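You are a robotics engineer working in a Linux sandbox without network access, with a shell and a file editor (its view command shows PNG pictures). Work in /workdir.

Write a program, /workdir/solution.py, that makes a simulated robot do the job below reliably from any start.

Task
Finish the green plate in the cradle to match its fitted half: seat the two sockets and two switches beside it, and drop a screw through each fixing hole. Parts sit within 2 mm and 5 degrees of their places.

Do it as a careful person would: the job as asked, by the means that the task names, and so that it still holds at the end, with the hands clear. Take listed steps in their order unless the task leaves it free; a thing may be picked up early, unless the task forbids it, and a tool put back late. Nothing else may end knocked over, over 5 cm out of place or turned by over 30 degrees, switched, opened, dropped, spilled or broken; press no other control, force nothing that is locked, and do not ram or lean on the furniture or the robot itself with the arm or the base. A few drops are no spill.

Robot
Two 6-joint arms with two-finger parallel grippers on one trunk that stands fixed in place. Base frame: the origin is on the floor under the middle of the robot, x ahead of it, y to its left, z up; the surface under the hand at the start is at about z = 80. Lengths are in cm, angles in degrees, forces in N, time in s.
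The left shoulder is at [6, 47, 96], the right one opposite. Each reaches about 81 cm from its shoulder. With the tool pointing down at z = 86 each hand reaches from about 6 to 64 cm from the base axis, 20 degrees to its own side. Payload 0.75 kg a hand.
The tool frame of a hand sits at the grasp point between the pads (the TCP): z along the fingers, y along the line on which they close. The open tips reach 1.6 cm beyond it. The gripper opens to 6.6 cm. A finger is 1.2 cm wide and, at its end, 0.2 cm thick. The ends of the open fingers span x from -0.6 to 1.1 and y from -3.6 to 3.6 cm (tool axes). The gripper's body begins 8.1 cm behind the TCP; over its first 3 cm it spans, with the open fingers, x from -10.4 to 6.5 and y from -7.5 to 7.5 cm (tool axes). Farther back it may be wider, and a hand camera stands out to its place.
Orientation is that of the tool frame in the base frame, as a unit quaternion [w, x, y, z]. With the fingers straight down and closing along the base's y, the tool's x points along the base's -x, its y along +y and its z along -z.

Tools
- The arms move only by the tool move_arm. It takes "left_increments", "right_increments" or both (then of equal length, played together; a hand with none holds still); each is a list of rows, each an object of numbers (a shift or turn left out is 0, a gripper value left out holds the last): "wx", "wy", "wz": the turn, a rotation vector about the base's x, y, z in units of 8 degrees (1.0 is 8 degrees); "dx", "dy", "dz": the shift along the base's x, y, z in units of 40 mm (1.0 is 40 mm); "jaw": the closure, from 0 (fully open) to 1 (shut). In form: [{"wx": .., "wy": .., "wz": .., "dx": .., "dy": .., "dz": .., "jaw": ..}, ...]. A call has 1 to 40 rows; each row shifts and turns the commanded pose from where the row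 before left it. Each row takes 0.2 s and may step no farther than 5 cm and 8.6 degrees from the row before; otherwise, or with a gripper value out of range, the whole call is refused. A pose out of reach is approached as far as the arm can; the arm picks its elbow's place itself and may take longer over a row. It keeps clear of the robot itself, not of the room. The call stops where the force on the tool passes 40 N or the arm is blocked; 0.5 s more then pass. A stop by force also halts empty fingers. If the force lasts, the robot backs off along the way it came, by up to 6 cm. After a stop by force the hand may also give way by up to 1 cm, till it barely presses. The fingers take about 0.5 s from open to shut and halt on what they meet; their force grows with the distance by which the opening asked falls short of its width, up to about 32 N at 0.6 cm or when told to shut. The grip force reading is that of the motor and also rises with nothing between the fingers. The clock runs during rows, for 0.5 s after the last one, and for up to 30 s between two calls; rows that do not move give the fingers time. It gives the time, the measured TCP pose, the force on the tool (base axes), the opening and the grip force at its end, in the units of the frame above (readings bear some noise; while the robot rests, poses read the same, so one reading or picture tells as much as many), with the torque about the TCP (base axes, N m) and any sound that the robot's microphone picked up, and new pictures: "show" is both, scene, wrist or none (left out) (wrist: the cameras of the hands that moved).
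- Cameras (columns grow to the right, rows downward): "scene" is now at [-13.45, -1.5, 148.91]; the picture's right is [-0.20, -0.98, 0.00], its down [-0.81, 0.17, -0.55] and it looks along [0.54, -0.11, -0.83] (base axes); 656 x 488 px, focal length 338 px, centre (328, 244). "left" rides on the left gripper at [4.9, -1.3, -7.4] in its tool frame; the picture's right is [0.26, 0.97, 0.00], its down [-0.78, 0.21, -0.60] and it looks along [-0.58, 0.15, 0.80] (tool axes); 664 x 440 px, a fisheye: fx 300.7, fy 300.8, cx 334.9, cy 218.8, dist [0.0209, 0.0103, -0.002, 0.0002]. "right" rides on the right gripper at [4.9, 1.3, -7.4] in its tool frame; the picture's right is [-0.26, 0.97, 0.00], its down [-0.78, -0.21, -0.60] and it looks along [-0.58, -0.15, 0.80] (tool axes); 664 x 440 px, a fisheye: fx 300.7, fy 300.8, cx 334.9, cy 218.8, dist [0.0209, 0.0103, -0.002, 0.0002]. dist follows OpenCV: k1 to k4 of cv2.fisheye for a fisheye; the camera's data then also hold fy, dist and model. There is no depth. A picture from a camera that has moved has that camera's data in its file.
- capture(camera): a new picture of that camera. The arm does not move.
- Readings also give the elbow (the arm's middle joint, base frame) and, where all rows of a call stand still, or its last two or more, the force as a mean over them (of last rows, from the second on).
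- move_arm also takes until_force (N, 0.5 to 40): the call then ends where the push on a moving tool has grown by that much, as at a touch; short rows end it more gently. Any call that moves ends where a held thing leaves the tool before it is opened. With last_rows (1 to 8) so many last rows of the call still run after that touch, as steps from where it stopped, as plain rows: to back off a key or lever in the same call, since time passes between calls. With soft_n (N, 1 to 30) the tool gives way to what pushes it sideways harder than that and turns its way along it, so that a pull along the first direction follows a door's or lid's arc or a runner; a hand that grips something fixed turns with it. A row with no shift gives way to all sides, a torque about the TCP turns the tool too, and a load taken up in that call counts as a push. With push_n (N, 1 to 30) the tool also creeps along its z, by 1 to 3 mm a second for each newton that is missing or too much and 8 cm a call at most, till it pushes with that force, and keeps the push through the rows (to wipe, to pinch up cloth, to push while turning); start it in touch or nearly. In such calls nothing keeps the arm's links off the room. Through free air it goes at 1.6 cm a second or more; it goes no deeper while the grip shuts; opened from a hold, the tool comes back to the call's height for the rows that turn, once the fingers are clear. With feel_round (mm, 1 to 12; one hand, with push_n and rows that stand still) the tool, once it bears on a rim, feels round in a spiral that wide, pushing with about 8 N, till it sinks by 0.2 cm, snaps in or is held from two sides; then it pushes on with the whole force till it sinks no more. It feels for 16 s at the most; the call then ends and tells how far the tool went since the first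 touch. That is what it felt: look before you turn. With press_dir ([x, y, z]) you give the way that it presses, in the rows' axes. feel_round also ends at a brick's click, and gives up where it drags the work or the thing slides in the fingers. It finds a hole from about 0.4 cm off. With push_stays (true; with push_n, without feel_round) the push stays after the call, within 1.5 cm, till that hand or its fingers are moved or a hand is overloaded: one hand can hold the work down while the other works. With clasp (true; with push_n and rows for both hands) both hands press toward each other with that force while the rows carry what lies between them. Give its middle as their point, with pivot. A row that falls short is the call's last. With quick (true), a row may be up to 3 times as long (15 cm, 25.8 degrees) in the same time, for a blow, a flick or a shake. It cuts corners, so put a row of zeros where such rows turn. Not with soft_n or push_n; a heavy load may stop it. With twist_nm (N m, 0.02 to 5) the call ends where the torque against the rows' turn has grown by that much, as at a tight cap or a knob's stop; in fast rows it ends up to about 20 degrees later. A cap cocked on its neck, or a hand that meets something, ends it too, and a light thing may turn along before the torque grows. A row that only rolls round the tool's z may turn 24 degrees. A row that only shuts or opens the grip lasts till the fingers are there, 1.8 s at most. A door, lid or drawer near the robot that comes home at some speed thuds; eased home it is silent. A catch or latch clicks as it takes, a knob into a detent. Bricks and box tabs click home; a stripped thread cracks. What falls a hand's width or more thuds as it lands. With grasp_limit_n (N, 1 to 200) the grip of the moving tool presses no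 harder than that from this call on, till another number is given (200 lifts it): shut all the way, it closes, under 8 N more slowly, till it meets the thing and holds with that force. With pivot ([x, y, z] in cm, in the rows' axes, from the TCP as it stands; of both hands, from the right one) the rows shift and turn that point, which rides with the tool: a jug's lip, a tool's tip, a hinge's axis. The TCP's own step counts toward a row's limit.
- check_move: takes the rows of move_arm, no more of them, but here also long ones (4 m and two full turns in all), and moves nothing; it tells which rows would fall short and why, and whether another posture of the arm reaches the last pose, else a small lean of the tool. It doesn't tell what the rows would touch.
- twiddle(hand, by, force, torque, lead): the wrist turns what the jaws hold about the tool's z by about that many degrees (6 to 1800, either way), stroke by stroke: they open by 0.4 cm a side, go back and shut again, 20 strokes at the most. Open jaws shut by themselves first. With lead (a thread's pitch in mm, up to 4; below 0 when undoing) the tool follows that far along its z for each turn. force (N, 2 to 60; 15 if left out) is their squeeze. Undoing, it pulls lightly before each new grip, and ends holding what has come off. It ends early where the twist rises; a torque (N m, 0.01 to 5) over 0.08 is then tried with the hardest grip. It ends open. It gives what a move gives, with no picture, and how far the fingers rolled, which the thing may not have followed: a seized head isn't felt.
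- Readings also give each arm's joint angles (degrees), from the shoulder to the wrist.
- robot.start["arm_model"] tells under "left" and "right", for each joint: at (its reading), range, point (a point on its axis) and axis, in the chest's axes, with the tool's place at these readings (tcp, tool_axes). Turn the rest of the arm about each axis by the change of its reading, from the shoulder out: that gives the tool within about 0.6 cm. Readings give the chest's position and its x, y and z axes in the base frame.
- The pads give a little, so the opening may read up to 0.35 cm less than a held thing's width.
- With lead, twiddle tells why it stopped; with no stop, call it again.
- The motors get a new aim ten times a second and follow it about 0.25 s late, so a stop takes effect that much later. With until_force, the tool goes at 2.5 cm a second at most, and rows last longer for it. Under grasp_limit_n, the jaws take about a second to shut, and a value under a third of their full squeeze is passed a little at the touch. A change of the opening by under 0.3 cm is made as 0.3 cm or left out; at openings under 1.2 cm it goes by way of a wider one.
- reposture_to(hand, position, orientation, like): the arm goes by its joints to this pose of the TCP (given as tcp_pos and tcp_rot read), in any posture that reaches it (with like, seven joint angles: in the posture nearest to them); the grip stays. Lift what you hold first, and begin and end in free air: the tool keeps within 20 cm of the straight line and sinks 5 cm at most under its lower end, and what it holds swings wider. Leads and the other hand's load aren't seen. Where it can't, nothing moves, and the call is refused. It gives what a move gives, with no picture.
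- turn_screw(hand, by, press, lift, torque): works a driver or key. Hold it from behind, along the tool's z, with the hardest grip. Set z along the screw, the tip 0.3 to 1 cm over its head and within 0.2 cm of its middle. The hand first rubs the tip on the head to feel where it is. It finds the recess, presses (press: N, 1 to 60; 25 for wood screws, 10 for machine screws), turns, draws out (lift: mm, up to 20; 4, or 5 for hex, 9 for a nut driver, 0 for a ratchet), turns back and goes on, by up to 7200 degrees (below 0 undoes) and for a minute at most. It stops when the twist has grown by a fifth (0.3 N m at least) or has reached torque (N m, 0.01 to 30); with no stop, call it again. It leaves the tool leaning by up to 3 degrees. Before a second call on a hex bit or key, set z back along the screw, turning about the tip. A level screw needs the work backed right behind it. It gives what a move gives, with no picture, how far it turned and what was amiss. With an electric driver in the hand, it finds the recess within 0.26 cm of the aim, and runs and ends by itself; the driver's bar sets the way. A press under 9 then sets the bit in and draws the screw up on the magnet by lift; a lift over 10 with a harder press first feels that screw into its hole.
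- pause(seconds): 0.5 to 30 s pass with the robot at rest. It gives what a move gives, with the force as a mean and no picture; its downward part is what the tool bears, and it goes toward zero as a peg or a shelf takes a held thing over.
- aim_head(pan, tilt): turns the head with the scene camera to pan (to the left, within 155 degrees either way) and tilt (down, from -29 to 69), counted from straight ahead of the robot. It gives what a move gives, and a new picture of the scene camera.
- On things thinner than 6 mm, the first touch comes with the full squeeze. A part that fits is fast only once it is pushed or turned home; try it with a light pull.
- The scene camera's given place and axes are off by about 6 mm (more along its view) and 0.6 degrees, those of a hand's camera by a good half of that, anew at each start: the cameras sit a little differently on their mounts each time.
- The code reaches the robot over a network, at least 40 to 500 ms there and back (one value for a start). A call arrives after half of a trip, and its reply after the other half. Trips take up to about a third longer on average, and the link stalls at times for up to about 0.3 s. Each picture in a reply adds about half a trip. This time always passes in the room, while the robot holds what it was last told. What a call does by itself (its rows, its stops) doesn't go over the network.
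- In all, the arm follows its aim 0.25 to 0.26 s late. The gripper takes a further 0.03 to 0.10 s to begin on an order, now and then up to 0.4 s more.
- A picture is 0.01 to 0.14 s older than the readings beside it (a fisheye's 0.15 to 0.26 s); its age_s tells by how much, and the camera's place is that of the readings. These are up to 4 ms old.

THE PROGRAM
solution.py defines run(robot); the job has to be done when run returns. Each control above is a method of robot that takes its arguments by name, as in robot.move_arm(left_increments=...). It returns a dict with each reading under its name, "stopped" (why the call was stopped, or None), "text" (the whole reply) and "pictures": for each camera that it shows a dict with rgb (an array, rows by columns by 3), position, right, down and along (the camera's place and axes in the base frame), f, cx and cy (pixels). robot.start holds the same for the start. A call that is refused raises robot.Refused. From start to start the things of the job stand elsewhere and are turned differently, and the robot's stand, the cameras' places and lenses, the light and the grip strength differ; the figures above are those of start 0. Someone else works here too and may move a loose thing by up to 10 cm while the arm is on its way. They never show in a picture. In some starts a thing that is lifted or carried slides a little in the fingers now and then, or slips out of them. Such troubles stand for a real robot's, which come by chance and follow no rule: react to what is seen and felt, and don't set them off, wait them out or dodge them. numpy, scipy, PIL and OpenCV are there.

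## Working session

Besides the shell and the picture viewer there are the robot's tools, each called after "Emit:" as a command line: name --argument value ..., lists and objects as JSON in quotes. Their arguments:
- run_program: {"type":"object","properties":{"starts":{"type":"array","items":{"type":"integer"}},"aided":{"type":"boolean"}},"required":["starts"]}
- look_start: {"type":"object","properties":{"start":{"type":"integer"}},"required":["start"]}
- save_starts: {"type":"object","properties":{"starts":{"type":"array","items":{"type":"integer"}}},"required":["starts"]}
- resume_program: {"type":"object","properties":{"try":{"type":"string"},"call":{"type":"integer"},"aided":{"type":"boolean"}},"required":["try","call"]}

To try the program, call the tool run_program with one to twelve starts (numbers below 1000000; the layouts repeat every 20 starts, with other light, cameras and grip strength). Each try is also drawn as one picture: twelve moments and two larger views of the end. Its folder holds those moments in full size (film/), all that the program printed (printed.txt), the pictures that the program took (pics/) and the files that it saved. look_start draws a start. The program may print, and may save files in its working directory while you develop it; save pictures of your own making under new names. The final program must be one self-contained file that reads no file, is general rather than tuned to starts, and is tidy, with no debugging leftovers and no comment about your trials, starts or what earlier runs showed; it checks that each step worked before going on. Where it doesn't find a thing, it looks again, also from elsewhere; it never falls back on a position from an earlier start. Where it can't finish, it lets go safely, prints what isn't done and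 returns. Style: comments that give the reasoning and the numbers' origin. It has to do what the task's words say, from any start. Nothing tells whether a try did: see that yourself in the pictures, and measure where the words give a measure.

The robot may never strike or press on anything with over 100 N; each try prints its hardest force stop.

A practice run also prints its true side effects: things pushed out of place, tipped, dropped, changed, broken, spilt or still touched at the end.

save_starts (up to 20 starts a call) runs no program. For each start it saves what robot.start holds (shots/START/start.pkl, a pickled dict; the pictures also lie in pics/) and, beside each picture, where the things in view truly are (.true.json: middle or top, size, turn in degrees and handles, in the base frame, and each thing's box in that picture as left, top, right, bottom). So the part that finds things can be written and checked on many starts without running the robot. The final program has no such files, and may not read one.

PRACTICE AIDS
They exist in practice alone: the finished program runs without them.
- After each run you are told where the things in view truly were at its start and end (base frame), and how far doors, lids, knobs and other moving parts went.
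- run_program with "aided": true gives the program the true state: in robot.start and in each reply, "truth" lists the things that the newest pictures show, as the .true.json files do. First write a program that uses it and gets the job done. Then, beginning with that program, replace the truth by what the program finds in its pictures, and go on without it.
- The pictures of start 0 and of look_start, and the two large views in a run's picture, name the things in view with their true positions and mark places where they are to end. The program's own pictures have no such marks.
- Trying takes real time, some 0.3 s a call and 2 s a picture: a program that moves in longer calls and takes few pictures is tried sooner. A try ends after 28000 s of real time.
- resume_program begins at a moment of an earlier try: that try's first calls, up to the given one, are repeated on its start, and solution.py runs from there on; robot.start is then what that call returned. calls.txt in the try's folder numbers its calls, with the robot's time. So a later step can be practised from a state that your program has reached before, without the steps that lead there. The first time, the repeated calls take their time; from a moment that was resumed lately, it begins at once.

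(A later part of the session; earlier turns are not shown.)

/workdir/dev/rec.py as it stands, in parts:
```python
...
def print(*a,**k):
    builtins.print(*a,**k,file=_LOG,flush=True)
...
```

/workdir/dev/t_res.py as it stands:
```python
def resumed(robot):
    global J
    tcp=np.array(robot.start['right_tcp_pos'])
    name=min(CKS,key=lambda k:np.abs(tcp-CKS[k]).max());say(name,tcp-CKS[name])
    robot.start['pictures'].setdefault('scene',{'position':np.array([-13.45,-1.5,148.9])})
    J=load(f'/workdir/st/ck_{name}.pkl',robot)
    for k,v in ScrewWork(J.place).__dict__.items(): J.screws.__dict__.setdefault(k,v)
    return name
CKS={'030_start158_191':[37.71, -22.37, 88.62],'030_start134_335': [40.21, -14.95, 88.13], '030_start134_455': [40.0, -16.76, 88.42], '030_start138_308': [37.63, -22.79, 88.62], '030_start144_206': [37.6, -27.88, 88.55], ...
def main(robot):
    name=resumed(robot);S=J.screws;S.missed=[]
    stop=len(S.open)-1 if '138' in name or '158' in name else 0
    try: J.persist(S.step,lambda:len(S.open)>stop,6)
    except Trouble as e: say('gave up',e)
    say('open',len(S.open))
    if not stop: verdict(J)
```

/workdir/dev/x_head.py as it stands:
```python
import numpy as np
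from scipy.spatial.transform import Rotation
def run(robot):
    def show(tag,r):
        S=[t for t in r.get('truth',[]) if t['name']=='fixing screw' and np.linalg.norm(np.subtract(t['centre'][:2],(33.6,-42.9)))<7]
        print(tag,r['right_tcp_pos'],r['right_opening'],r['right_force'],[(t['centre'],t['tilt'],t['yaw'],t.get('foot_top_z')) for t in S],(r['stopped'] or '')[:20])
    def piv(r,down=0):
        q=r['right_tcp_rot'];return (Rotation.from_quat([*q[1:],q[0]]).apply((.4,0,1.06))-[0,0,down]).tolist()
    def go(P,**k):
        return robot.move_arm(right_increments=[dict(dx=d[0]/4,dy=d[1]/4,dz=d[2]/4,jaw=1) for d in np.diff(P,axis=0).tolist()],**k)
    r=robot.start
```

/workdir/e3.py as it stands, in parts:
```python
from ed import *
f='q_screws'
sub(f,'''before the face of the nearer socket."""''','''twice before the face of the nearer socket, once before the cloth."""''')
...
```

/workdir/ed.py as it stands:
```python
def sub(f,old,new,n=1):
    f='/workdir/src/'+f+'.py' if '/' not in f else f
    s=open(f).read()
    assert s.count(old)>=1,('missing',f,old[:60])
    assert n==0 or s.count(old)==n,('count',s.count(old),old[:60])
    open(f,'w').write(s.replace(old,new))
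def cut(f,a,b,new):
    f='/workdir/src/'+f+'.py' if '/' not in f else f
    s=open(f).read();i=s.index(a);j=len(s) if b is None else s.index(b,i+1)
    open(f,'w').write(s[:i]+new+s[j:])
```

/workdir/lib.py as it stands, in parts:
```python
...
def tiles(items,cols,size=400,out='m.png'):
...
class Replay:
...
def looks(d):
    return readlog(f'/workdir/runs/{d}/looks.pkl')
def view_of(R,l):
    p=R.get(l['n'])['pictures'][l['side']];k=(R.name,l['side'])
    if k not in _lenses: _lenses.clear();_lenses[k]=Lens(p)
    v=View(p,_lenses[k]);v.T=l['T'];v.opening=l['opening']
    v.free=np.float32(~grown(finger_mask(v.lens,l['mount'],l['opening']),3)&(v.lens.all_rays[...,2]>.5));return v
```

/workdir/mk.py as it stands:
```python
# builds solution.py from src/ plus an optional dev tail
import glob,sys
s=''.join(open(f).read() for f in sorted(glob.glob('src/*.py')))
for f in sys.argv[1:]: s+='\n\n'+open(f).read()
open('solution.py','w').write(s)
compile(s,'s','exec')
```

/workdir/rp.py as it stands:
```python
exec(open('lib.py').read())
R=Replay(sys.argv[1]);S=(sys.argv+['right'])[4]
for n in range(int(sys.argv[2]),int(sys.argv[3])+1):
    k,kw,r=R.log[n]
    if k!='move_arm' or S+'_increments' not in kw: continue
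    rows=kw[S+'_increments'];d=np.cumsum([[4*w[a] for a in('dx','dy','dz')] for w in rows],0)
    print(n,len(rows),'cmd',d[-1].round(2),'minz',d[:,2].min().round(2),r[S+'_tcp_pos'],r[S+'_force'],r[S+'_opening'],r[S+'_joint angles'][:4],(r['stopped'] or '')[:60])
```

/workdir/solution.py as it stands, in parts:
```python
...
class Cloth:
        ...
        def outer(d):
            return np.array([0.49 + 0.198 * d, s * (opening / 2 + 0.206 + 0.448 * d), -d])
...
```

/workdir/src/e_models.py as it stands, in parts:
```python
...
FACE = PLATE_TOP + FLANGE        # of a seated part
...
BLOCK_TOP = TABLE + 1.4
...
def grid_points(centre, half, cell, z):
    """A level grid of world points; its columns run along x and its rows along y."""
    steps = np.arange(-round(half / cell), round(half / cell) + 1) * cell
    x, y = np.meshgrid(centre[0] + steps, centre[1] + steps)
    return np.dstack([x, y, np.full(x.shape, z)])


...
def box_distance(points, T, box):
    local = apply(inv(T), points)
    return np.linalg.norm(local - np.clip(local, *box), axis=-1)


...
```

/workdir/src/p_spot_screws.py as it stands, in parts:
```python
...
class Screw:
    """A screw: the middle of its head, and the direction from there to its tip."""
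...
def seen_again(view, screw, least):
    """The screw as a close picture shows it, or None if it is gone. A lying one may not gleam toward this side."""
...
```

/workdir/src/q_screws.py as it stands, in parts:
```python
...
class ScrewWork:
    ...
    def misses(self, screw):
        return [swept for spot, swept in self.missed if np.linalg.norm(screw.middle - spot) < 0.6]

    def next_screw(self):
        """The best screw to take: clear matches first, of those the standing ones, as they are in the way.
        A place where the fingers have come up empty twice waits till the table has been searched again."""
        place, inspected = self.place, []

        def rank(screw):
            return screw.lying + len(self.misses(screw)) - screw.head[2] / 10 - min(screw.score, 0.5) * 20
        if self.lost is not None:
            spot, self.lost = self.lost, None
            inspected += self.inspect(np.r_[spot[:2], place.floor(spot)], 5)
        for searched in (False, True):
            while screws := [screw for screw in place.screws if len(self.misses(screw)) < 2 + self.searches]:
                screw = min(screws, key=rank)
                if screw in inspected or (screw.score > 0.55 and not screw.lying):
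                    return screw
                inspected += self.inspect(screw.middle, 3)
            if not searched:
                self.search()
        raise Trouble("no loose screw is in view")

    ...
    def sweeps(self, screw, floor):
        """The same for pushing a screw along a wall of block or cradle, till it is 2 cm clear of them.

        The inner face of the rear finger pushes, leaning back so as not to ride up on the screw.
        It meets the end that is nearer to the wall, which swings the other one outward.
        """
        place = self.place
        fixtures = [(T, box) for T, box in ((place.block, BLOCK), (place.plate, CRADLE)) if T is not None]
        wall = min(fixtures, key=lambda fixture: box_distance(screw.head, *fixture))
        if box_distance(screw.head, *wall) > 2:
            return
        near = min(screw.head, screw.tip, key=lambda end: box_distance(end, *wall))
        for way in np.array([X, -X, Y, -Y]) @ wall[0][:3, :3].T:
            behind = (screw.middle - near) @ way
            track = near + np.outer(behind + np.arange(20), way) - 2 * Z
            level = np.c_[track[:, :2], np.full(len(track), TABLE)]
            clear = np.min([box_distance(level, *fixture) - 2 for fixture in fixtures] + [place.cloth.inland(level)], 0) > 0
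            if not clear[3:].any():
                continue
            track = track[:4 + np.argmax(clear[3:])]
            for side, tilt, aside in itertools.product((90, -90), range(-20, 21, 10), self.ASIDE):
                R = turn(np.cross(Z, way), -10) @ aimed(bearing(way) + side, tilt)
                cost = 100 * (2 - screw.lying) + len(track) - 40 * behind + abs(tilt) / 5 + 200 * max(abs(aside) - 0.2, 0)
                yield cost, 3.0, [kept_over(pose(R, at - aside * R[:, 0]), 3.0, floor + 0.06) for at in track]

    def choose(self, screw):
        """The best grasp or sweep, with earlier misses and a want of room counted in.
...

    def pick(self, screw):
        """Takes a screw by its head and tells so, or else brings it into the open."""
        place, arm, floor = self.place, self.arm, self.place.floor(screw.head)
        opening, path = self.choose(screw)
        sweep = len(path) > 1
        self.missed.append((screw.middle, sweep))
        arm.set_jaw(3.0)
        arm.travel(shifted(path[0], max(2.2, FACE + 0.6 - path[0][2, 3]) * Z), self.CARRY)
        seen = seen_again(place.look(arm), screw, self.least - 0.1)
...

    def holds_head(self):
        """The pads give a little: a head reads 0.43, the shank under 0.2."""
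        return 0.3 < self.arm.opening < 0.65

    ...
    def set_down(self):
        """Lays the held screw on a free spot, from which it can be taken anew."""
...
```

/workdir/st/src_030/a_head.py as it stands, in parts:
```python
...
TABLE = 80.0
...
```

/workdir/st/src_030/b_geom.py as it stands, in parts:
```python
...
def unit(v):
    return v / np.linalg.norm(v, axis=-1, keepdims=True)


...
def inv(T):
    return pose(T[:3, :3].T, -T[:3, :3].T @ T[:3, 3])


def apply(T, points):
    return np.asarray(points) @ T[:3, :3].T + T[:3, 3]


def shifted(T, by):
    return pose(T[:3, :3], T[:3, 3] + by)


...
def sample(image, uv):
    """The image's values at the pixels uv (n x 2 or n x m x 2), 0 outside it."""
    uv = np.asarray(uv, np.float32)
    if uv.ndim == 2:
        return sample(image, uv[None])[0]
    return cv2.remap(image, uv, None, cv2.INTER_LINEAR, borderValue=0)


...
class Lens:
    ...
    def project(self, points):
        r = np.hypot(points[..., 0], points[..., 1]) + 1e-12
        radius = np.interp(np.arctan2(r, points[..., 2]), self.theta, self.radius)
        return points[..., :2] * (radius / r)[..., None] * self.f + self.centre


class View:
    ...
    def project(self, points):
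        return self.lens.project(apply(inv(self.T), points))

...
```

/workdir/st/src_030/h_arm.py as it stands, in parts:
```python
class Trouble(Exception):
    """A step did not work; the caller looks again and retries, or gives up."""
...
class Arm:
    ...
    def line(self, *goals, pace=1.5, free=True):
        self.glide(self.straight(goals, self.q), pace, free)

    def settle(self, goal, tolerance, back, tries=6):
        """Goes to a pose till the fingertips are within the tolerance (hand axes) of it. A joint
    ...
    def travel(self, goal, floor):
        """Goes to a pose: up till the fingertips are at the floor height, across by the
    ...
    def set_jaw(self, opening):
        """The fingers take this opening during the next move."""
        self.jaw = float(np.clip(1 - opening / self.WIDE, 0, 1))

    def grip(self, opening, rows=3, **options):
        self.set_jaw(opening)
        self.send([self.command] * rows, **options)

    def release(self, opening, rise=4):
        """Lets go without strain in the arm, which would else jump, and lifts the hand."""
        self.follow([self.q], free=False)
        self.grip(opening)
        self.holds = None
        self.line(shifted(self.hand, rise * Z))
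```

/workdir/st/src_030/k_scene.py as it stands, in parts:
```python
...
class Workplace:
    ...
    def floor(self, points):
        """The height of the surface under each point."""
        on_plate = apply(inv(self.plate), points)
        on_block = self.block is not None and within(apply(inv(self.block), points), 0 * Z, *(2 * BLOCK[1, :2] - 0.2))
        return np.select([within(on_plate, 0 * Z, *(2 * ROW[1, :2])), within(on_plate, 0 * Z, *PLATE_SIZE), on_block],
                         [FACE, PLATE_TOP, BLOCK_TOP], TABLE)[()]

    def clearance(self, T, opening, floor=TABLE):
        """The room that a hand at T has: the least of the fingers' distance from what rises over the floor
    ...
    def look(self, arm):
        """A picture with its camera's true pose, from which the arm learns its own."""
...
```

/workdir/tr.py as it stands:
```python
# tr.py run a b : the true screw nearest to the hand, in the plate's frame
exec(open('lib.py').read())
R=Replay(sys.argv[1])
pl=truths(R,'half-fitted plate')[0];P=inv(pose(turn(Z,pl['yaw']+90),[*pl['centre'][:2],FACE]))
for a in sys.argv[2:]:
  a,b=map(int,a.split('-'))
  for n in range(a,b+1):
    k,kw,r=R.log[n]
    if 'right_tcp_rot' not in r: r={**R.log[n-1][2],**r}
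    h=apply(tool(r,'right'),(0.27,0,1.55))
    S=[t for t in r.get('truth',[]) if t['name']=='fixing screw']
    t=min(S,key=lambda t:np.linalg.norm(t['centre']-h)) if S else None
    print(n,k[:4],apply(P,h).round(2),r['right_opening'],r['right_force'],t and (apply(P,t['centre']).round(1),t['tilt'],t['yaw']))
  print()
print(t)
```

```bash
cd /workdir && grep -v "settle\|look" runs/039_start138/log.txt runs/040_start158/log.txt -h; python3 tr.py 040_start158 6-22 33-41; python3 rp.py 040_start158 6 22
```

```text
===== 0 0 8
grasp [ 33.37 -42.96  82.65] False cost 1 1.6 1 axis [0.34 0.   0.94] room 6.88
  seen 0.8 [ 0.   -0.02  0.  ]
  gripped 0.44 [ 0.12 -0.03 -0.49]
  loosen 12 0.05 0.44 [4.0, 0.2, -8.0]
  loosen 14 0.04 0.44 [1.4, -0.4, -6.6]
  loosen 16 0.07 0.44 [2.9, 1.7, -4.3]
  loosen 18 0.13 0.48 [3.6, -0.2, -1.8]
  loosen 20 0.32 0.44 [4.0, -1.0, -3.7]
  held 27 [-0.16  0.   -0.63] slant 19.0 lean 0.0 score 352 tip moved [-0.31  0.   -0.13]
  hole [-0.08 -0.03  0.  ] 0.98
  peck 31 [ 0.14  0.11 -0.11]
    on [ 0.   -0.02 -0.41]
    on [ 0.03 -0.01 -0.77]
  state -2.33 2.3 dot -0.12 width 0.5
cpu 3 MB 192
===== 0 0 8
grasp [ 33.29 -42.98  82.6 ] False cost 1 1.6 1 axis [0.34 0.   0.94] room 7.02
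  seen 0.78 [0.04 0.02 0.  ]
  gripped 0.44 [-0.13 -0.03 -0.56]
  loosen 9 0.15 0.48 [4.9, 0.3, -5.8]
  loosen 11 0.11 0.48 [0.0, 0.3, -3.7]
  loosen 13 0.11 0.48 [3.1, -0.7, -1.5]
  loosen 15 0.15 0.48 [8.4, -0.3, -3.6]
  loosen 17 0.17 0.48 [5.9, -0.5, -2.0]
  loosen 19 0.13 0.48 [-2.4, -1.0, -0.9]
Trying again: the right arm stopped in row 7 (right hand): the held thing left the tool.
===== 24 0 8
inspect 30 [(0.62, 0, [33.3, -43.0, 82.3])]
grasp [ 33.26 -42.98  82.3 ] False cost 1 1.6 1 axis [0.34 0.   0.94] room 7.03
  seen 0.8 [0.24 0.08 0.  ]
  gripped 0.48 [ 0.15 -0.02 -0.53]
  loosen 39 0.23 0.48 [8.6, 1.3, -6.6]
Trying again: the right arm stopped in row 6 (right hand): the held thing left the tool.
===== 43 0 8
inspect 49 [(0.62, 0, [33.3, -43.0, 82.4])]
grasp [ 33.28 -42.98  82.35] False cost 1 1.6 1 axis [0.34 0.   0.94] room 7.02
  seen 0.83 [0.18 0.06 0.  ]
  gripped 0.48 [ 0.12 -0.05 -0.59]
  loosen 55 0.21 0.48 [7.4, 1.8, -4.2]
Trying again: the right arm stopped in row 6 (right hand): the held thing left the tool.
===== 59 0 8
inspect 65 [(0.61, 0, [33.3, -43.0, 82.4])]
grasp [ 33.28 -42.98  82.35] False cost 1 1.6 1 axis [0.34 0.   0.94] room 7.02
  seen 0.76 [0.18 0.06 0.  ]
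  gripped 0.48 [ 0.13 -0.03 -0.54]
  loosen 71 0.2 0.48 [2.8, -1.4, -6.1]
Trying again: the right arm stopped in row 6 (right hand): the held thing left the tool.
===== 75 0 8
inspect 81 [(0.59, 0, [33.3, -43.0, 82.4])]
grasp [ 33.28 -42.98  82.35] False cost 1 1.6 1 axis [0.34 0.   0.94] room 7.02
  seen 0.79 [0.16 0.06 0.  ]
  gripped 0.48 [ 0.16 -0.03 -0.5 ]
  loosen 88 0.23 0.48 [3.7, 0.0, -5.6]
Trying again: the right arm stopped in row 6 (right hand): the held thing left the tool.
===== 92 0 8
inspect 98 [(0.6, 0, [33.3, -43.0, 82.4])]
grasp [ 33.28 -42.98  82.35] False cost 1 1.6 1 axis [0.34 0.   0.94] room 7.02
  seen 0.78 [0.16 0.06 0.  ]
  gripped 0.48 [ 0.02 -0.05 -0.47]
  loosen 105 0.21 0.48 [4.7, 0.6, -5.9]
cpu 10 MB 195
6 move [ -3.76 -28.17  -1.05] 1.6 [-5.2, 0.9, 0.5] (array([ -4.2, -27.9,  -1.5]), 1, 162.0)
7 move [ -3.82 -28.11  -1.2 ] 1.6 [-2.7, 1.0, -0.6] (array([ -4.2, -27.9,  -1.5]), 1, 162.0)
8 move [ -3.71 -28.2   -1.17] 0.44 [0.4, 0.6, -1.3] (array([ -4.2, -27.9,  -1.5]), 0, 162.0)
9 move [ -3.84 -28.24  -1.03] 0.48 [4.9, 0.3, -5.8] (array([ -4.2, -27.9,  -1.5]), 0, 157.0)
10 move [ -3.62 -28.18  -1.25] 0.48 [1.4, 0.1, 0.4] (array([ -4.2, -27.9,  -1.5]), 1, 157.0)
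11 move [ -3.76 -28.2   -1.13] 0.48 [0.0, 0.3, -3.7] (array([ -4.2, -27.9,  -1.5]), 0, 157.0)
12 move [ -3.64 -28.2   -1.2 ] 0.48 [3.6, -1.0, 0.5] (array([ -4.2, -27.9,  -1.6]), 0, 157.0)
13 move [ -3.75 -28.23  -1.09] 0.48 [3.1, -0.7, -1.5] (array([ -4.2, -27.9,  -1.6]), 0, 157.0)
14 move [ -3.67 -28.2   -1.21] 0.48 [1.5, 0.2, 0.9] (array([ -4.2, -27.9,  -1.6]), 0, 157.0)
15 move [ -3.75 -28.2   -1.05] 0.48 [8.4, -0.3, -3.6] (array([ -4.2, -27.9,  -1.6]), 1, 157.0)
16 move [ -3.75 -28.26  -1.26] 0.48 [-1.6, -0.2, 0.0] (array([ -4.2, -27.9,  -1.6]), 0, 157.0)
17 move [ -3.84 -28.25  -1.08] 0.48 [5.9, -0.5, -2.0] (array([ -4.2, -27.9,  -1.6]), 1, 157.0)
18 move [ -3.52 -28.16  -1.18] 0.48 [4.7, 1.2, 0.2] (array([ -4.2, -27.9,  -1.6]), 1, 157.0)
19 move [ -3.67 -28.19  -1.04] 0.48 [-2.4, -1.0, -0.9] (array([ -4.2, -27.9,  -1.6]), 1, 157.0)
20 move [ -3.61 -28.19  -1.18] 0.48 [3.3, 0.1, 0.7] (array([ -4.2, -27.9,  -1.6]), 1, 157.0)
21 move [ -3.7  -28.15   0.36] 0.0 [1.2, 1.0, -0.1] (array([ -4.2, -27.9,  -1.6]), 0, 157.0)
22 move [ -3.29 -28.24  -0.27] 0.0 [-2.3, -2.9, 2.6] (array([ -4.2, -27.9,  -1.6]), 0, 157.0)

33 move [ -3.27 -28.    -0.21] 1.6 [2.4, 2.3, -1.3] (array([ -4.2, -27.9,  -1.6]), 0, 157.0)
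34 move [ -3.28 -27.98  -0.21] 1.6 [2.2, 0.7, -1.5] (array([ -4.2, -27.9,  -1.6]), 0, 157.0)
35 move [ -3.43 -28.08  -0.31] 1.6 [-1.6, -0.4, -1.5] (array([ -4.2, -27.9,  -1.6]), 0, 157.0)
36 move [ -3.33 -28.2   -1.38] 1.6 [-1.8, -1.2, -1.0] (array([ -4.2, -27.9,  -1.6]), 0, 157.0)
37 move [ -3.34 -28.04  -1.4 ] 1.6 [-1.2, -0.3, 1.2] (array([ -4.2, -27.9,  -1.6]), 0, 157.0)
38 move [ -3.31 -28.06  -1.38] 0.48 [0.1, 0.6, 1.4] (array([ -4.2, -27.9,  -1.6]), 0, 157.0)
39 move [ -3.4  -28.08  -1.14] 0.48 [8.6, 1.3, -6.6] (array([ -4.2, -27.9,  -1.6]), 1, 157.0)
40 move [ -3.59 -28.12   0.49] 0.0 [1.0, 1.0, 0.9] (array([ -4.2, -27.9,  -1.6]), 0, 158.0)
41 move [ -3.63 -28.11   0.48] 0.0 [-1.2, -0.7, -2.9] (array([ -4.2, -27.9,  -1.6]), 0, 157.0)

{'name': 'fixing screw', 'centre': [33.6, -42.9, 81.7], 'size': [0.6, 0.6, 1.8], 'yaw': 157.0, 'tilt': 0, 'foot_top_z': [80.8, 82.6]}
6 7 cmd [ 0.   -0.04  0.  ] minz -0.3 [33.78, -43.35, 83.84] [-5.2, 0.9, 0.5] 1.6 [0.9, -5.0, 0.0, 148.1] 
7 5 cmd [ 0.08 -0.01  0.  ] minz 0.0 [33.73, -43.29, 83.69] [-2.7, 1.0, -0.6] 1.6 [0.9, -4.7, 0.0, 148.1] 
8 3 cmd [0. 0. 0.] minz 0.0 [33.83, -43.39, 83.72] [0.4, 0.6, -1.3] 0.44 [0.7, -4.7, 0.0, 148.1] 
9 6 cmd [-0.13 -0.05  0.35] minz 0.35 [33.71, -43.43, 83.86] [4.9, 0.3, -5.8] 0.48 [0.4, -5.1, 0.0, 147.9] 
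10 39 cmd [ 0.   -0.01 -0.41] minz -0.69 [33.92, -43.37, 83.64] [1.4, 0.1, 0.4] 0.48 [0.6, -4.4, 0.0, 147.9] 
11 6 cmd [0.09 0.04 0.35] minz 0.35 [33.8, -43.4, 83.76] [0.0, 0.3, -3.7] 0.48 [0.2, -4.7, 0.0, 147.7] 
12 39 cmd [-0.09 -0.04 -0.35] minz -0.42 [33.89, -43.38, 83.69] [3.6, -1.0, 0.5] 0.48 [0.8, -4.6, 0.0, 148.1] 
13 6 cmd [0.06 0.03 0.38] minz 0.38 [33.79, -43.42, 83.8] [3.1, -0.7, -1.5] 0.48 [0.5, -4.9, 0.0, 148.0] 
14 38 cmd [-0.06 -0.03 -0.38] minz -0.75 [33.87, -43.38, 83.68] [1.5, 0.2, 0.9] 0.48 [0.7, -4.6, 0.0, 148.1] 
15 6 cmd [0.04 0.02 0.38] minz 0.38 [33.8, -43.39, 83.84] [8.4, -0.3, -3.6] 0.48 [0.6, -4.9, 0.0, 147.8] 
16 38 cmd [-0.04 -0.02 -0.38] minz -0.75 [33.79, -43.44, 83.63] [-1.6, -0.2, 0.0] 0.48 [0.7, -4.7, 0.0, 148.2] 
17 6 cmd [-0.05 -0.04  0.34] minz 0.34 [33.71, -43.43, 83.81] [5.9, -0.5, -2.0] 0.48 [0.9, -5.0, 0.0, 147.9] 
18 39 cmd [ 0.05  0.04 -0.34] minz -0.64 [34.01, -43.34, 83.71] [4.7, 1.2, 0.2] 0.48 [0.9, -4.5, 0.0, 147.9] 
19 6 cmd [0.18 0.07 0.41] minz 0.41 [33.88, -43.38, 83.85] [-2.4, -1.0, -0.9] 0.48 [0.7, -4.8, 0.0, 147.7] 
20 38 cmd [-0.18 -0.07 -0.41] minz -0.71 [33.92, -43.37, 83.71] [3.3, 0.1, 0.7] 0.48 [0.7, -4.6, 0.0, 148.0] 
21 11 cmd [0.08 0.11 2.05] minz 0.61 [33.84, -43.34, 85.25] [1.2, 1.0, -0.1] 0.0 [0.6, -7.9, 0.0, 147.0] stopped in row 7 (right hand): the held thing left the tool;
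22 3 cmd [ 0.44  0.01 -0.78] minz -0.78 [34.24, -43.4, 84.62] [-2.3, -2.9, 2.6] 0.0 [1.5, -6.2, 0.0, 147.0] 
```

```bash
cd /workdir && cat > w3.py <<'E'
exec(open('lib.py').read())
I=[]
for d,ns in (('040_start158',(26,28,30)),('039_start138',(2,)),('036_start134',(27,29))):
    R=Replay(d);L={l['n']:l for l in looks(d)}
    for n in ns:
        l=L[n];v=view_of(R,l)
        g=grid_points((0,0),6,.025,0)
        I.append((sample(v.rgb,v.project(apply(l['block'],g))),(240,240),240,f'{d} {n}'))
tiles(I,3,480)
E
python3 w3.py
```

```text
(no output)
```

View /workdir/m.png

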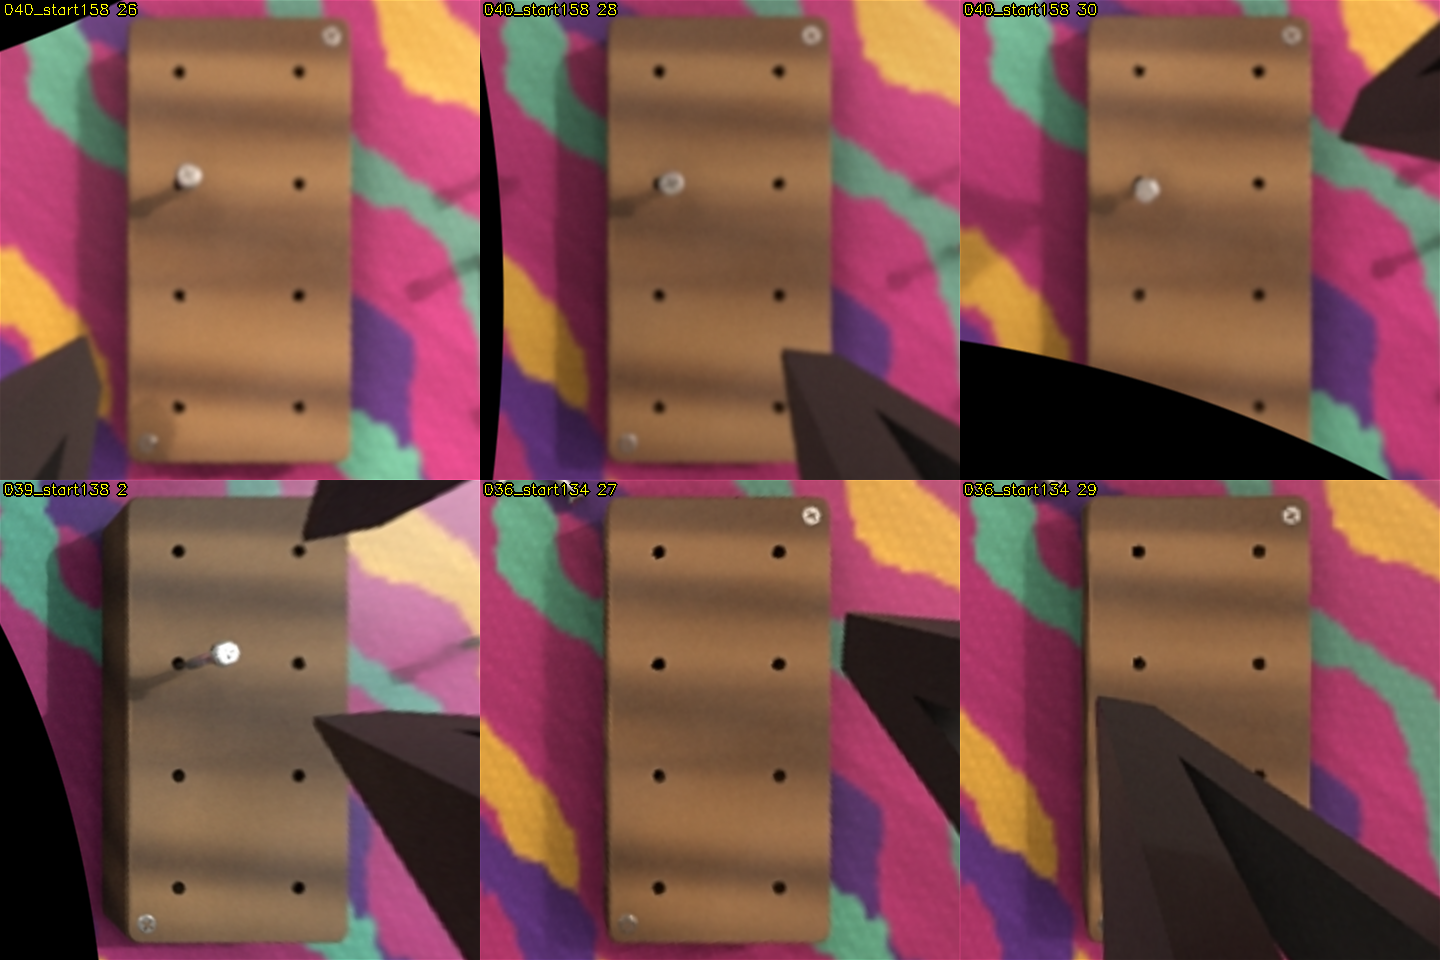

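```bash
cd /workdir && sed -i 's/def go(P,\*\*k):/def go(P,jaw=1,**k):/; s/jaw=1) for d/jaw=jaw) for d/' dev/x_head.py && cp dev/x_head.py solution.py; cat >> solution.py <<'E'
    robot.capture(camera='right')
    J=1-.9/6.6
    r=go(np.zeros((4,3)),J);show('open',r)
    a=np.linspace(0,np.pi,15)
    for k in range(10):
        r=go(np.c_[0*a,(-1)**k*2.0*np.sin(a),0*a],J);show(k,r)
    show('c',{**r,**robot.capture(camera='right')})
    for k in range(10):
        r=go(np.outer(range(4),(0,-.13,0)),J);show(k,r)
    show('c',{**r,**robot.capture(camera='right')})
E
```

```text
(no output)
```

Emit:
resume_program --try "040_start158" --call 229 --aided true

```text
start 158: the program ran to its end; ended at 586 s after 24 calls; force stops 0; side effects: none; picture: runs/041_start158/film.png
truly, at the start (base frame, cm): six amp socket middle [51.7, 10.0, 81.0], turned -131.0 degrees; fixing screw middle [25.9, -21.8, 80.2], turned 176.0 degrees; fixing screw middle [28.0, -34.3, 80.2], turned -29.0 degrees; piano switch middle [28.1, 23.3, 81.2], turned 45.0 degrees; fixing screw middle [31.1, -33.9, 80.9], turned -99.0 degrees; piano switch middle [40.0, 21.6, 81.2], turned -106.0 degrees; six amp socket middle [35.9, 12.7, 81.0], turned -137.0 degrees; fixing screw middle [33.6, -42.9, 81.8], turned 162.0 degrees; half-fitted plate middle [37.8, -15.0, 82.4], turned -90.0 degrees; cover plate middle [56.8, -33.4, 80.1], turned 164.0 degrees; upturned back box middle [75.1, -2.7, 82.3], turned -143.0 degrees
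truly, at the end (base frame, cm): six amp socket middle [37.8, -26.6, 82.3], turned -89.0 degrees; fixing screw middle [28.0, -34.3, 80.2], turned -29.0 degrees; piano switch middle [37.8, -20.8, 82.5], turned -89.0 degrees; fixing screw middle [31.1, -33.9, 80.9], turned -99.0 degrees; fixing screw middle [39.9, -51.8, 80.9], turned -161.0 degrees; piano switch middle [37.7, -23.0, 82.5], turned -90.0 degrees; six amp socket middle [37.8, -17.3, 82.3], turned -90.0 degrees; fixing screw middle [34.2, -45.4, 81.6], turned -177.0 degrees; fixing screw middle [42.3, -43.7, 80.9], turned 122.0 degrees; cover plate middle [56.8, -33.4, 80.1], turned 164.0 degrees; half-fitted plate middle [37.8, -15.0, 82.4], turned -90.0 degrees; cover plate middle [73.5, -38.2, 84.7], turned -127.0 degrees; narrow varnished back box middle [73.5, -38.2, 82.3], turned -127.0 degrees
truly, parts that move: fan regulator knob turns from 0 (shut) to 240 (open) degrees: 0 at the start, 0 to 0 on the way, 0 at the end
open [34.24, -43.25, 83.54] 0.99 [-1.4, 1.4, 1.5] [([33.6, -42.9, 81.7], 1, 157.0, [80.8, 82.6])] 
0 [34.56, -42.8, 83.76] 0.95 [0.5, 2.4, 0.3] [([33.6, -42.9, 81.7], 2, 166.0, [80.8, 82.6])] 
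1 [34.25, -43.41, 83.57] 0.99 [0.5, -1.2, -1.1] [([33.6, -42.9, 81.7], 0, 165.0, [80.8, 82.6])] 
2 [34.5, -43.06, 83.76] 0.99 [3.4, 1.5, 1.2] [([33.6, -42.9, 81.7], 2, 165.0, [80.8, 82.6])] 
3 [34.29, -43.41, 83.6] 0.99 [-2.6, -2.3, 1.0] [([33.6, -42.9, 81.7], 1, 165.0, [80.9, 82.6])] 
4 [34.61, -43.01, 83.78] 0.99 [1.8, 1.0, 0.7] [([33.6, -42.9, 81.8], 3, 157.0, [80.9, 82.7])] 
5 [34.27, -43.41, 83.61] 0.99 [-1.6, -1.7, 0.5] [([33.6, -43.0, 81.9], 5, 157.0, [81.0, 82.8])] 
6 [34.59, -42.48, 83.87] 0.92 [5.2, 7.7, -1.0] [([33.6, -43.0, 81.9], 7, 157.0, [81.0, 82.9])] 
7 [34.27, -43.51, 83.67] 0.99 [-1.6, -2.4, 0.4] [([33.6, -43.2, 82.1], 20, 158.0, [81.1, 83.0])] 
8 [34.34, -43.14, 83.63] 0.99 [-2.1, 1.4, 1.8] [([33.0, -42.6, 81.6], 85, 69.0, [81.2, 82.0])] 
9 [34.28, -43.5, 83.62] 0.99 [1.7, -1.3, -1.3] [([33.2, -43.6, 81.6], 85, 120.0, [81.2, 82.1])] 
c [34.28, -43.5, 83.62] 0.99 [1.7, -1.3, -1.3] [([33.2, -43.6, 81.6], 84, 120.0, [81.2, 82.0])] 
0 [34.31, -43.6, 83.63] 0.99 [0.5, 1.7, -0.6] [([33.2, -43.6, 81.6], 85, 120.0, [81.2, 82.0])] 
1 [34.3, -43.99, 83.61] 0.99 [0.6, 1.8, -0.6] [([33.2, -43.6, 81.6], 85, 120.0, [81.2, 82.0])] 
2 [34.28, -44.36, 83.6] 0.99 [0.4, 2.6, -0.1] [([33.4, -43.9, 81.6], 85, 107.0, [81.2, 82.0])] 
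3 [34.29, -44.77, 83.6] 0.99 [0.7, 1.6, -0.4] [([33.5, -44.1, 81.6], 85, -33.0, [81.2, 82.1])] 
4 [34.25, -45.04, 83.61] 0.99 [-2.6, 1.2, 1.5] [([33.8, -44.4, 81.6], 85, -45.0, [81.1, 82.1])] 
5 [34.23, -45.48, 83.59] 0.99 [-5.9, 2.7, 2.1] [([33.8, -44.5, 81.6], 85, -45.0, [81.1, 82.1])] 
6 [34.21, -45.81, 83.62] 0.99 [-3.2, 1.4, 0.2] [([34.0, -44.6, 81.6], 85, -56.0, [81.2, 82.0])] 
7 [34.17, -46.22, 83.61] 0.99 [-5.9, 2.4, 1.5] [([34.0, -44.9, 81.6], 85, -51.0, [81.2, 82.0])] 
8 [34.13, -46.6, 83.6] 0.99 [-2.3, 2.5, 1.5] [([34.0, -45.1, 81.6], 85, -43.0, [81.2, 82.0])] 
9 [34.04, -47.03, 83.59] 0.99 [-6.7, 3.6, 2.6] [([34.2, -45.4, 81.6], 84, 179.0, [81.1, 82.1])] 
c [34.04, -47.03, 83.59] 0.99 [-6.7, 3.6, 2.6] [([34.2, -45.4, 81.6], 84, -178.0, [81.2, 82.1])]
```

```bash
cd /workdir && cat > e4.py <<'E'
from ed import *
f='q_screws'
cut(f,"    def pick(self, screw):","    def holds_head",'''    def straddle(self, screw, opening, path):
        """Brings the open fingers down round a screw and along the path, as a last close look sets it right."""
        place, arm = self.place, self.arm
        arm.set_jaw(3.0)
        arm.travel(shifted(path[0], max(2.2, FACE + 0.6 - path[0][2, 3]) * Z), self.CARRY)
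        seen = seen_again(place.look(arm), screw, self.least - 0.1)
        if seen is None:
            raise Trouble("a screw is not where it was seen")
        print("  seen", round(float(seen.score), 2), (seen.head - screw.head).round(2))  #DEV
        start, end = (shifted(T, seen.head - screw.head) for T in (path[0], path[-1]))
        # Beside a wall the fingers come down a little off it, and then go in along their edges.
        entry = max((shifted(start, by * unit(start[:3, 0] * (1, 1, 0))) for by in (0, 0.3, -0.3)),
                    key=lambda T: min(round(place.clearance(T, opening, place.floor(screw.head)), 1), 0.3))
        arm.set_jaw(opening)
        arm.settle(shifted(entry, max(1.1, TABLE + 2.3 - start[2, 3]) * Z), (0.12, 0.12, 0.2), 0.5 * Z)
        if screw.lying or len(path) > 1:
            # An aim 2 mm too low keeps the fingertips on the table with about 2 N.
            arm.settle(shifted(entry, 0.3 * Z), (0.12, 0.12, 0.15), 0.5 * Z)
            arm.line(shifted(start, 0.2 * Z), shifted(start, -0.22 * Z), shifted(end, -0.22 * Z), pace=0.15, free=False)
        else:
            arm.settle(start, (0.13, 0.1, 0.1), 0.3 * Z, 4)
        return seen

    def pick(self, screw):
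        """Takes a screw by its head and tells so, or else gets it to where it can be taken next time."""
        arm = self.arm
        tight = self.place.floor(screw.head) == BLOCK_TOP and not screw.lying and len(self.misses(screw)) % 2
        opening, path = self.choose(screw)
        self.missed.append((screw.middle, len(path) > 1))
        seen = self.straddle(screw, opening, path)
        if tight:
            self.rock()
        if tight or len(path) > 1:
            self.lost = path[-4:][0][:3, 3]
            arm.release(opening)
            return False
        arm.grip(0, grasp_limit_n=200)
        hand = inv(arm.hand)
        self.held = Screw(apply(hand, seen.head) * (1, 0, 1), unit(hand[:3, :3] @ screw.axis * (1, 0, 1)), 0)
        print("  gripped", arm.opening, apply(hand, seen.head).round(2))  #DEV
        if arm.opening > 0.08:
            arm.holds = screw
            arm.line(shifted(arm.hand, 2.0 * Z), pace=0.3, free=False)
        if arm.opening <= 0.08:
            raise Trouble("the fingers missed a screw")
        if not self.holds_head():
            self.set_down()
            return False
        self.missed.pop()
        return True

    def rock(self):
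        """Frees a screw that sits so tight in the block that the fingers slide off it. Pushed to and fro
        between loose fingers it works its way out; 2 cm of aim move the hand by 5 mm, with about 17 N."""
        arm, T = self.arm, self.arm.hand
        arm.grip(0.9)
        arm.line(*(shifted(T, 2.0 * (-1) ** k * T[:3, 1]) for k in range(10)), T, pace=0.35, free=False)

''')
sub(f,"if box_distance(screw.head, *wall) > 2:","if box_distance(screw.head, *wall) > 2 or floor > TABLE:")
sub(f,"len(self.misses(screw)) < 2 + self.searches]","len(self.misses(screw)) < (6 if screw.score > 0.55 else 2) + self.searches]")
sub(f,"A place where the fingers have come up empty twice waits","A doubtful one at which the fingers have come up empty twice waits")
E
python3 e4.py; python3 mk.py dev/rec.py dev/t_full.py dev/state.py dev/t_res.py
```

```text
(no output)
```

Emit:
resume_program --try "030_start158" --call 191 --aided true

```text
start 158: the program ran to its end; ended at 503 s after 41 calls; force stops 0; side effects: none; picture: runs/042_start158/film.png
truly, at the start (base frame, cm): six amp socket middle [51.7, 10.0, 81.0], turned -131.0 degrees; fixing screw middle [25.9, -21.8, 80.2], turned 176.0 degrees; fixing screw middle [28.0, -34.3, 80.2], turned -29.0 degrees; piano switch middle [28.1, 23.3, 81.2], turned 45.0 degrees; fixing screw middle [31.1, -33.9, 80.9], turned -99.0 degrees; piano switch middle [40.0, 21.6, 81.2], turned -106.0 degrees; six amp socket middle [35.9, 12.7, 81.0], turned -137.0 degrees; fixing screw middle [33.6, -42.9, 81.8], turned 162.0 degrees; half-fitted plate middle [37.8, -15.0, 82.4], turned -90.0 degrees; cover plate middle [56.8, -33.4, 80.1], turned 164.0 degrees; upturned back box middle [75.1, -2.7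, 82.3], turned -143.0 degrees
truly, at the end (base frame, cm): six amp socket middle [37.8, -26.6, 82.3], turned -89.0 degrees; piano switch middle [37.8, -20.8, 82.5], turned -89.0 degrees; fixing screw middle [40.1, -17.3, 82.6], turned -84.0 degrees; piano switch middle [37.8, -23.1, 82.5], turned -90.0 degrees; six amp socket middle [37.8, -17.3, 82.3], turned -90.0 degrees; half-fitted plate middle [37.8, -15.0, 82.4], turned -90.0 degrees; cover plate middle [56.8, -33.4, 80.1], turned 164.0 degrees; upturned back box middle [75.1, -2.7, 82.3], turned -143.0 degrees; cover plate middle [73.5, -38.2, 84.7], turned -127.0 degrees; narrow varnished back box middle [73.5, -38.2, 82.3], turned -127.0 degrees; fan regulator knob middle [79.5, -9.7, 86.4], turned to 0.0 degrees (shut 0.0, open 240.0); fan regulator board middle [79.5, -9.7, 82.7], turned -143.0 degrees
truly, parts that move: fan regulator knob turns from 0 (shut) to 240 (open) degrees: 0 at the start, 0 to 0 on the way, 0 at the end
030_start158_191 [0.02 0.01 0.01]
7 the right arm stopped in row 6 (right hand): the held thing left the tool
open 7
```

Emit:
resume_program --try "030_start138" --call 308 --aided true

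```text
start 138: the program ran to its end; ended at 837 s after 41 calls; force stops 0; side effects: none; picture: runs/043_start138/film.png
truly, at the start (base frame, cm): six amp socket middle [51.7, 10.0, 81.0], turned -131.0 degrees; fixing screw middle [25.9, -21.8, 80.2], turned 176.0 degrees; fixing screw middle [28.0, -34.3, 80.2], turned -29.0 degrees; piano switch middle [28.1, 23.3, 81.2], turned 45.0 degrees; fixing screw middle [31.1, -33.9, 80.9], turned -99.0 degrees; piano switch middle [40.0, 21.6, 81.2], turned -106.0 degrees; fixing screw middle [43.4, -37.8, 80.9], turned 89.0 degrees; fixing screw middle [41.6, -41.2, 80.9], turned -8.0 degrees; six amp socket middle [35.9, 12.7, 81.0], turned -137.0 degrees; fixing screw middle [33.6, -42.9, 81.8], turned 162.0 degrees; half-fitted plate middle [37.8, -15.0, 82.4], turned -90.0 degrees; cover plate middle [56.8, -33.4, 80.1], turned 164.0 degrees; upturned back box middle [75.1, -2.7, 82.3], turned -143.0 degrees
truly, at the end (base frame, cm): six amp socket middle [37.8, -26.7, 82.3], turned -90.0 degrees; piano switch middle [37.8, -20.9, 82.5], turned 90.0 degrees; fixing screw middle [40.0, -17.4, 82.6], turned -58.0 degrees; piano switch middle [37.7, -23.2, 82.5], turned -90.0 degrees; six amp socket middle [37.7, -17.4, 82.3], turned -90.0 degrees; half-fitted plate middle [37.8, -15.0, 82.4], turned -90.0 degrees; cover plate middle [56.8, -33.4, 80.1], turned 164.0 degrees; upturned back box middle [75.1, -2.7, 82.3], turned -143.0 degrees; cover plate middle [73.5, -38.2, 84.7], turned -127.0 degrees; narrow varnished back box middle [73.5, -38.2, 82.3], turned -127.0 degrees; fan regulator knob middle [79.5, -9.7, 86.4], turned to 0.0 degrees (shut 0.0, open 240.0); fan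 regulator board middle [79.5, -9.7, 82.7], turned -143.0 degrees
truly, parts that move: fan regulator knob turns from 0 (shut) to 240 (open) degrees: 0 at the start, 0 to 0 on the way, 0 at the end
030_start138_308 [-0.06 -0.01  0.  ]
8 the right arm stopped in row 6 (right hand): the held thing left the tool
open 7
```

```bash
cd /workdir && python3 - <<'E'
from ed import *
sub('dev/t_res.py',"    try: J.persist","    if stop: J.place.screws=[s for s in J.place.screws if s.head[2]>82.2]\n    try: J.persist")
E
python3 mk.py dev/rec.py dev/t_full.py dev/state.py dev/t_res.py
```

```text
(no output)
```

Emit:
resume_program --try "030_start158" --call 191 --aided true

```text
start 158: the program ran to its end; ended at 637 s after 91 calls; force stops 0; side effects: none; picture: runs/044_start158/film.png
truly, at the start (base frame, cm): six amp socket middle [51.7, 10.0, 81.0], turned -131.0 degrees; fixing screw middle [25.9, -21.8, 80.2], turned 176.0 degrees; fixing screw middle [28.0, -34.3, 80.2], turned -29.0 degrees; piano switch middle [28.1, 23.3, 81.2], turned 45.0 degrees; fixing screw middle [31.1, -33.9, 80.9], turned -99.0 degrees; piano switch middle [40.0, 21.6, 81.2], turned -106.0 degrees; six amp socket middle [35.9, 12.7, 81.0], turned -137.0 degrees; fixing screw middle [33.6, -42.9, 81.8], turned 162.0 degrees; half-fitted plate middle [37.8, -15.0, 82.4], turned -90.0 degrees; cover plate middle [56.8, -33.4, 80.1], turned 164.0 degrees; upturned back box middle [75.1, -2.7, 82.3], turned -143.0 degrees
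truly, at the end (base frame, cm): six amp socket middle [37.8, -26.6, 82.3], turned -89.0 degrees; piano switch middle [37.8, -20.8, 82.5], turned -89.0 degrees; piano switch middle [37.8, -23.0, 82.5], turned -90.0 degrees; fixing screw middle [40.1, -17.3, 82.6], turned 20.0 degrees; six amp socket middle [37.8, -17.3, 82.3], turned -90.0 degrees; half-fitted plate middle [37.8, -15.0, 82.4], turned -90.0 degrees; cover plate middle [56.8, -33.4, 80.1], turned 164.0 degrees; upturned back box middle [75.1, -2.7, 82.3], turned -143.0 degrees; cover plate middle [73.5, -38.2, 84.7], turned -127.0 degrees; narrow varnished back box middle [73.5, -38.2, 82.3], turned -127.0 degrees; fan regulator knob middle [79.5, -9.7, 86.4], turned to 0.0 degrees (shut 0.0, open 240.0); fan regulator board middle [79.5, -9.7, 82.7], turned -143.0 degrees
truly, parts that move: fan regulator knob turns from 0 (shut) to 240 (open) degrees: 0 at the start, 0 to 0 on the way, 0 at the end
030_start158_191 [0.02 0.01 0.01]
8 the right arm stopped in row 7 (right hand): the held thing left the tool
open 7
```

Emit:
resume_program --try "030_start138" --call 308 --aided true

```text
start 138: the program ran to its end; ended at 926 s after 62 calls; force stops 0; side effects: none; picture: runs/045_start138/film.png
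truly, at the start (base frame, cm): six amp socket middle [51.7, 10.0, 81.0], turned -131.0 degrees; fixing screw middle [25.9, -21.8, 80.2], turned 176.0 degrees; fixing screw middle [28.0, -34.3, 80.2], turned -29.0 degrees; piano switch middle [28.1, 23.3, 81.2], turned 45.0 degrees; fixing screw middle [31.1, -33.9, 80.9], turned -99.0 degrees; piano switch middle [40.0, 21.6, 81.2], turned -106.0 degrees; fixing screw middle [43.4, -37.8, 80.9], turned 89.0 degrees; fixing screw middle [41.6, -41.2, 80.9], turned -8.0 degrees; six amp socket middle [35.9, 12.7, 81.0], turned -137.0 degrees; fixing screw middle [33.6, -42.9, 81.8], turned 162.0 degrees; half-fitted plate middle [37.8, -15.0, 82.4], turned -90.0 degrees; cover plate middle [56.8, -33.4, 80.1], turned 164.0 degrees; upturned back box middle [75.1, -2.7, 82.3], turned -143.0 degrees
truly, at the end (base frame, cm): six amp socket middle [37.8, -26.7, 82.3], turned -90.0 degrees; piano switch middle [37.9, -20.9, 82.5], turned 90.0 degrees; piano switch middle [37.8, -23.2, 82.5], turned -90.0 degrees; six amp socket middle [37.8, -17.4, 82.3], turned -90.0 degrees; fixing screw middle [40.2, -17.4, 82.6], turned 89.0 degrees; half-fitted plate middle [37.8, -15.0, 82.4], turned -90.0 degrees; cover plate middle [56.8, -33.4, 80.1], turned 164.0 degrees; upturned back box middle [75.1, -2.7, 82.3], turned -143.0 degrees; cover plate middle [73.5, -38.2, 84.7], turned -127.0 degrees; narrow varnished back box middle [73.5, -38.2, 82.3], turned -127.0 degrees; fan regulator knob middle [79.5, -9.7, 86.4], turned to 0.0 degrees (shut 0.0, open 240.0); fan regulator board middle [79.5, -9.7, 82.7], turned -143.0 degrees
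truly, parts that move: fan regulator knob turns from 0 (shut) to 240 (open) degrees: 0 at the start, 0 to 0 on the way, 0 at the end
030_start138_308 [-0.06 -0.01  0.  ]
8 the right arm stopped in row 6 (right hand): the held thing left the tool
open 7
```

```bash
cd /workdir && grep -v "settle\|look" runs/044_start158/log.txt runs/045_start138/log.txt -h
```

```text
===== 0 0 8
grasp [ 33.29 -42.98  82.6 ] False cost 1 1.6 1 axis [0.34 0.   0.94] room 8.03
  seen 0.77 [0.02 0.02 0.  ]
  gripped 0.44 [ 0.07 -0.03 -0.54]
Trying again: the right arm stopped in row 7 (right hand): the held thing left the tool.
===== 11 0 8
inspect 17 [(0.61, 0, [33.3, -42.9, 82.4])]
grasp [ 33.27 -42.95  82.4 ] False cost 81 1.6 1 axis [0.34 0.   0.94] room 7.83
  seen 0.8 [0.24 0.08 0.  ]
===== 34 0 8
inspect 40 []
screws [(0.72, 1, [27.5, -34.9, 80.3]), (0.67, 1, [23.2, -46.2, 80.3]), (0.6, 1, [26.1, -20.8, 80.3]), (0.59, 0, [39.4, -52.0, 81.6]), (0.59, 0, [31.1, -33.9, 81.6]), (0.55, 0, [41.3, -41.5, 81.7]), (0.52, 0, [43.2, -38.1, 81.6]), (0.46, 0, [41.9, -44.0, 81.7]), (0.4, 1, [30.9, -14.3, 80.3]), (0.37, 1, [30.9, -16.6, 80.3])]
grasp [ 41.29 -41.47  81.7 ] False cost 0 1.6 1 axis [0.34 0.   0.94] room 0.97
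  seen 0.79 [0.02 0.   0.  ]
  gripped 0.41 [ 0.19  0.12 -0.48]
  held 81 [ 0.25  0.   -0.45] slant 19.1 lean 5.0 score 352 tip moved [0.02 0.15 0.03]
  hole [-0.   -0.03 -0.  ] 0.99
  peck 85 [-0.12  0.01 -0.15]
    on [ 0.02 -0.06 -0.53]
    on [ 0.04  0.07 -0.78]
  state -2.33 2.3 dot -0.12 width 0.52
cpu 15 MB 412
===== 0 0 8
grasp [ 33.37 -42.96  82.65] False cost 1 1.6 1 axis [0.34 0.   0.94] room 8.08
  seen 0.81 [ 0.02 -0.02  0.  ]
  gripped 0.44 [ 0.21 -0.03 -0.49]
Trying again: the right arm stopped in row 6 (right hand): the held thing left the tool.
===== 11 0 8
inspect 17 [(0.85, 0, [33.4, -43.0, 82.6])]
grasp [ 33.37 -43.01  82.55] False cost 81 1.6 1 axis [0.34 0.   0.94] room 7.98
  seen 0.76 [ 0.14 -0.02  0.  ]
===== 28 0 8
inspect 34 [(0.81, 1, [32.7, -41.9, 81.7])]
grasp [ 32.68 -41.89  81.68] True cost 20 1.6 1 axis [1.   0.   0.09] room 6.78
  seen 0.85 [-0.03  0.06  0.  ]
  gripped 0.44 [ 0.13  0.11 -0.27]
  straighten from 85 tilt 50 at [-0.  -6.7  0.5] 18
  held 53 [ 0.23  0.   -0.22] slant 27.0 lean 0.0 score 363 tip moved [ 0.29  0.   -0.03]
  hole [-0.08 -0.02 -0.  ] 0.96
  peck 57 [-0.17 -0.06 -0.38]
    on [-0.02 -0.08 -0.77]
  state -2.33 2.3 dot -0.26 width 0.5
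cpu 7 MB 195
```

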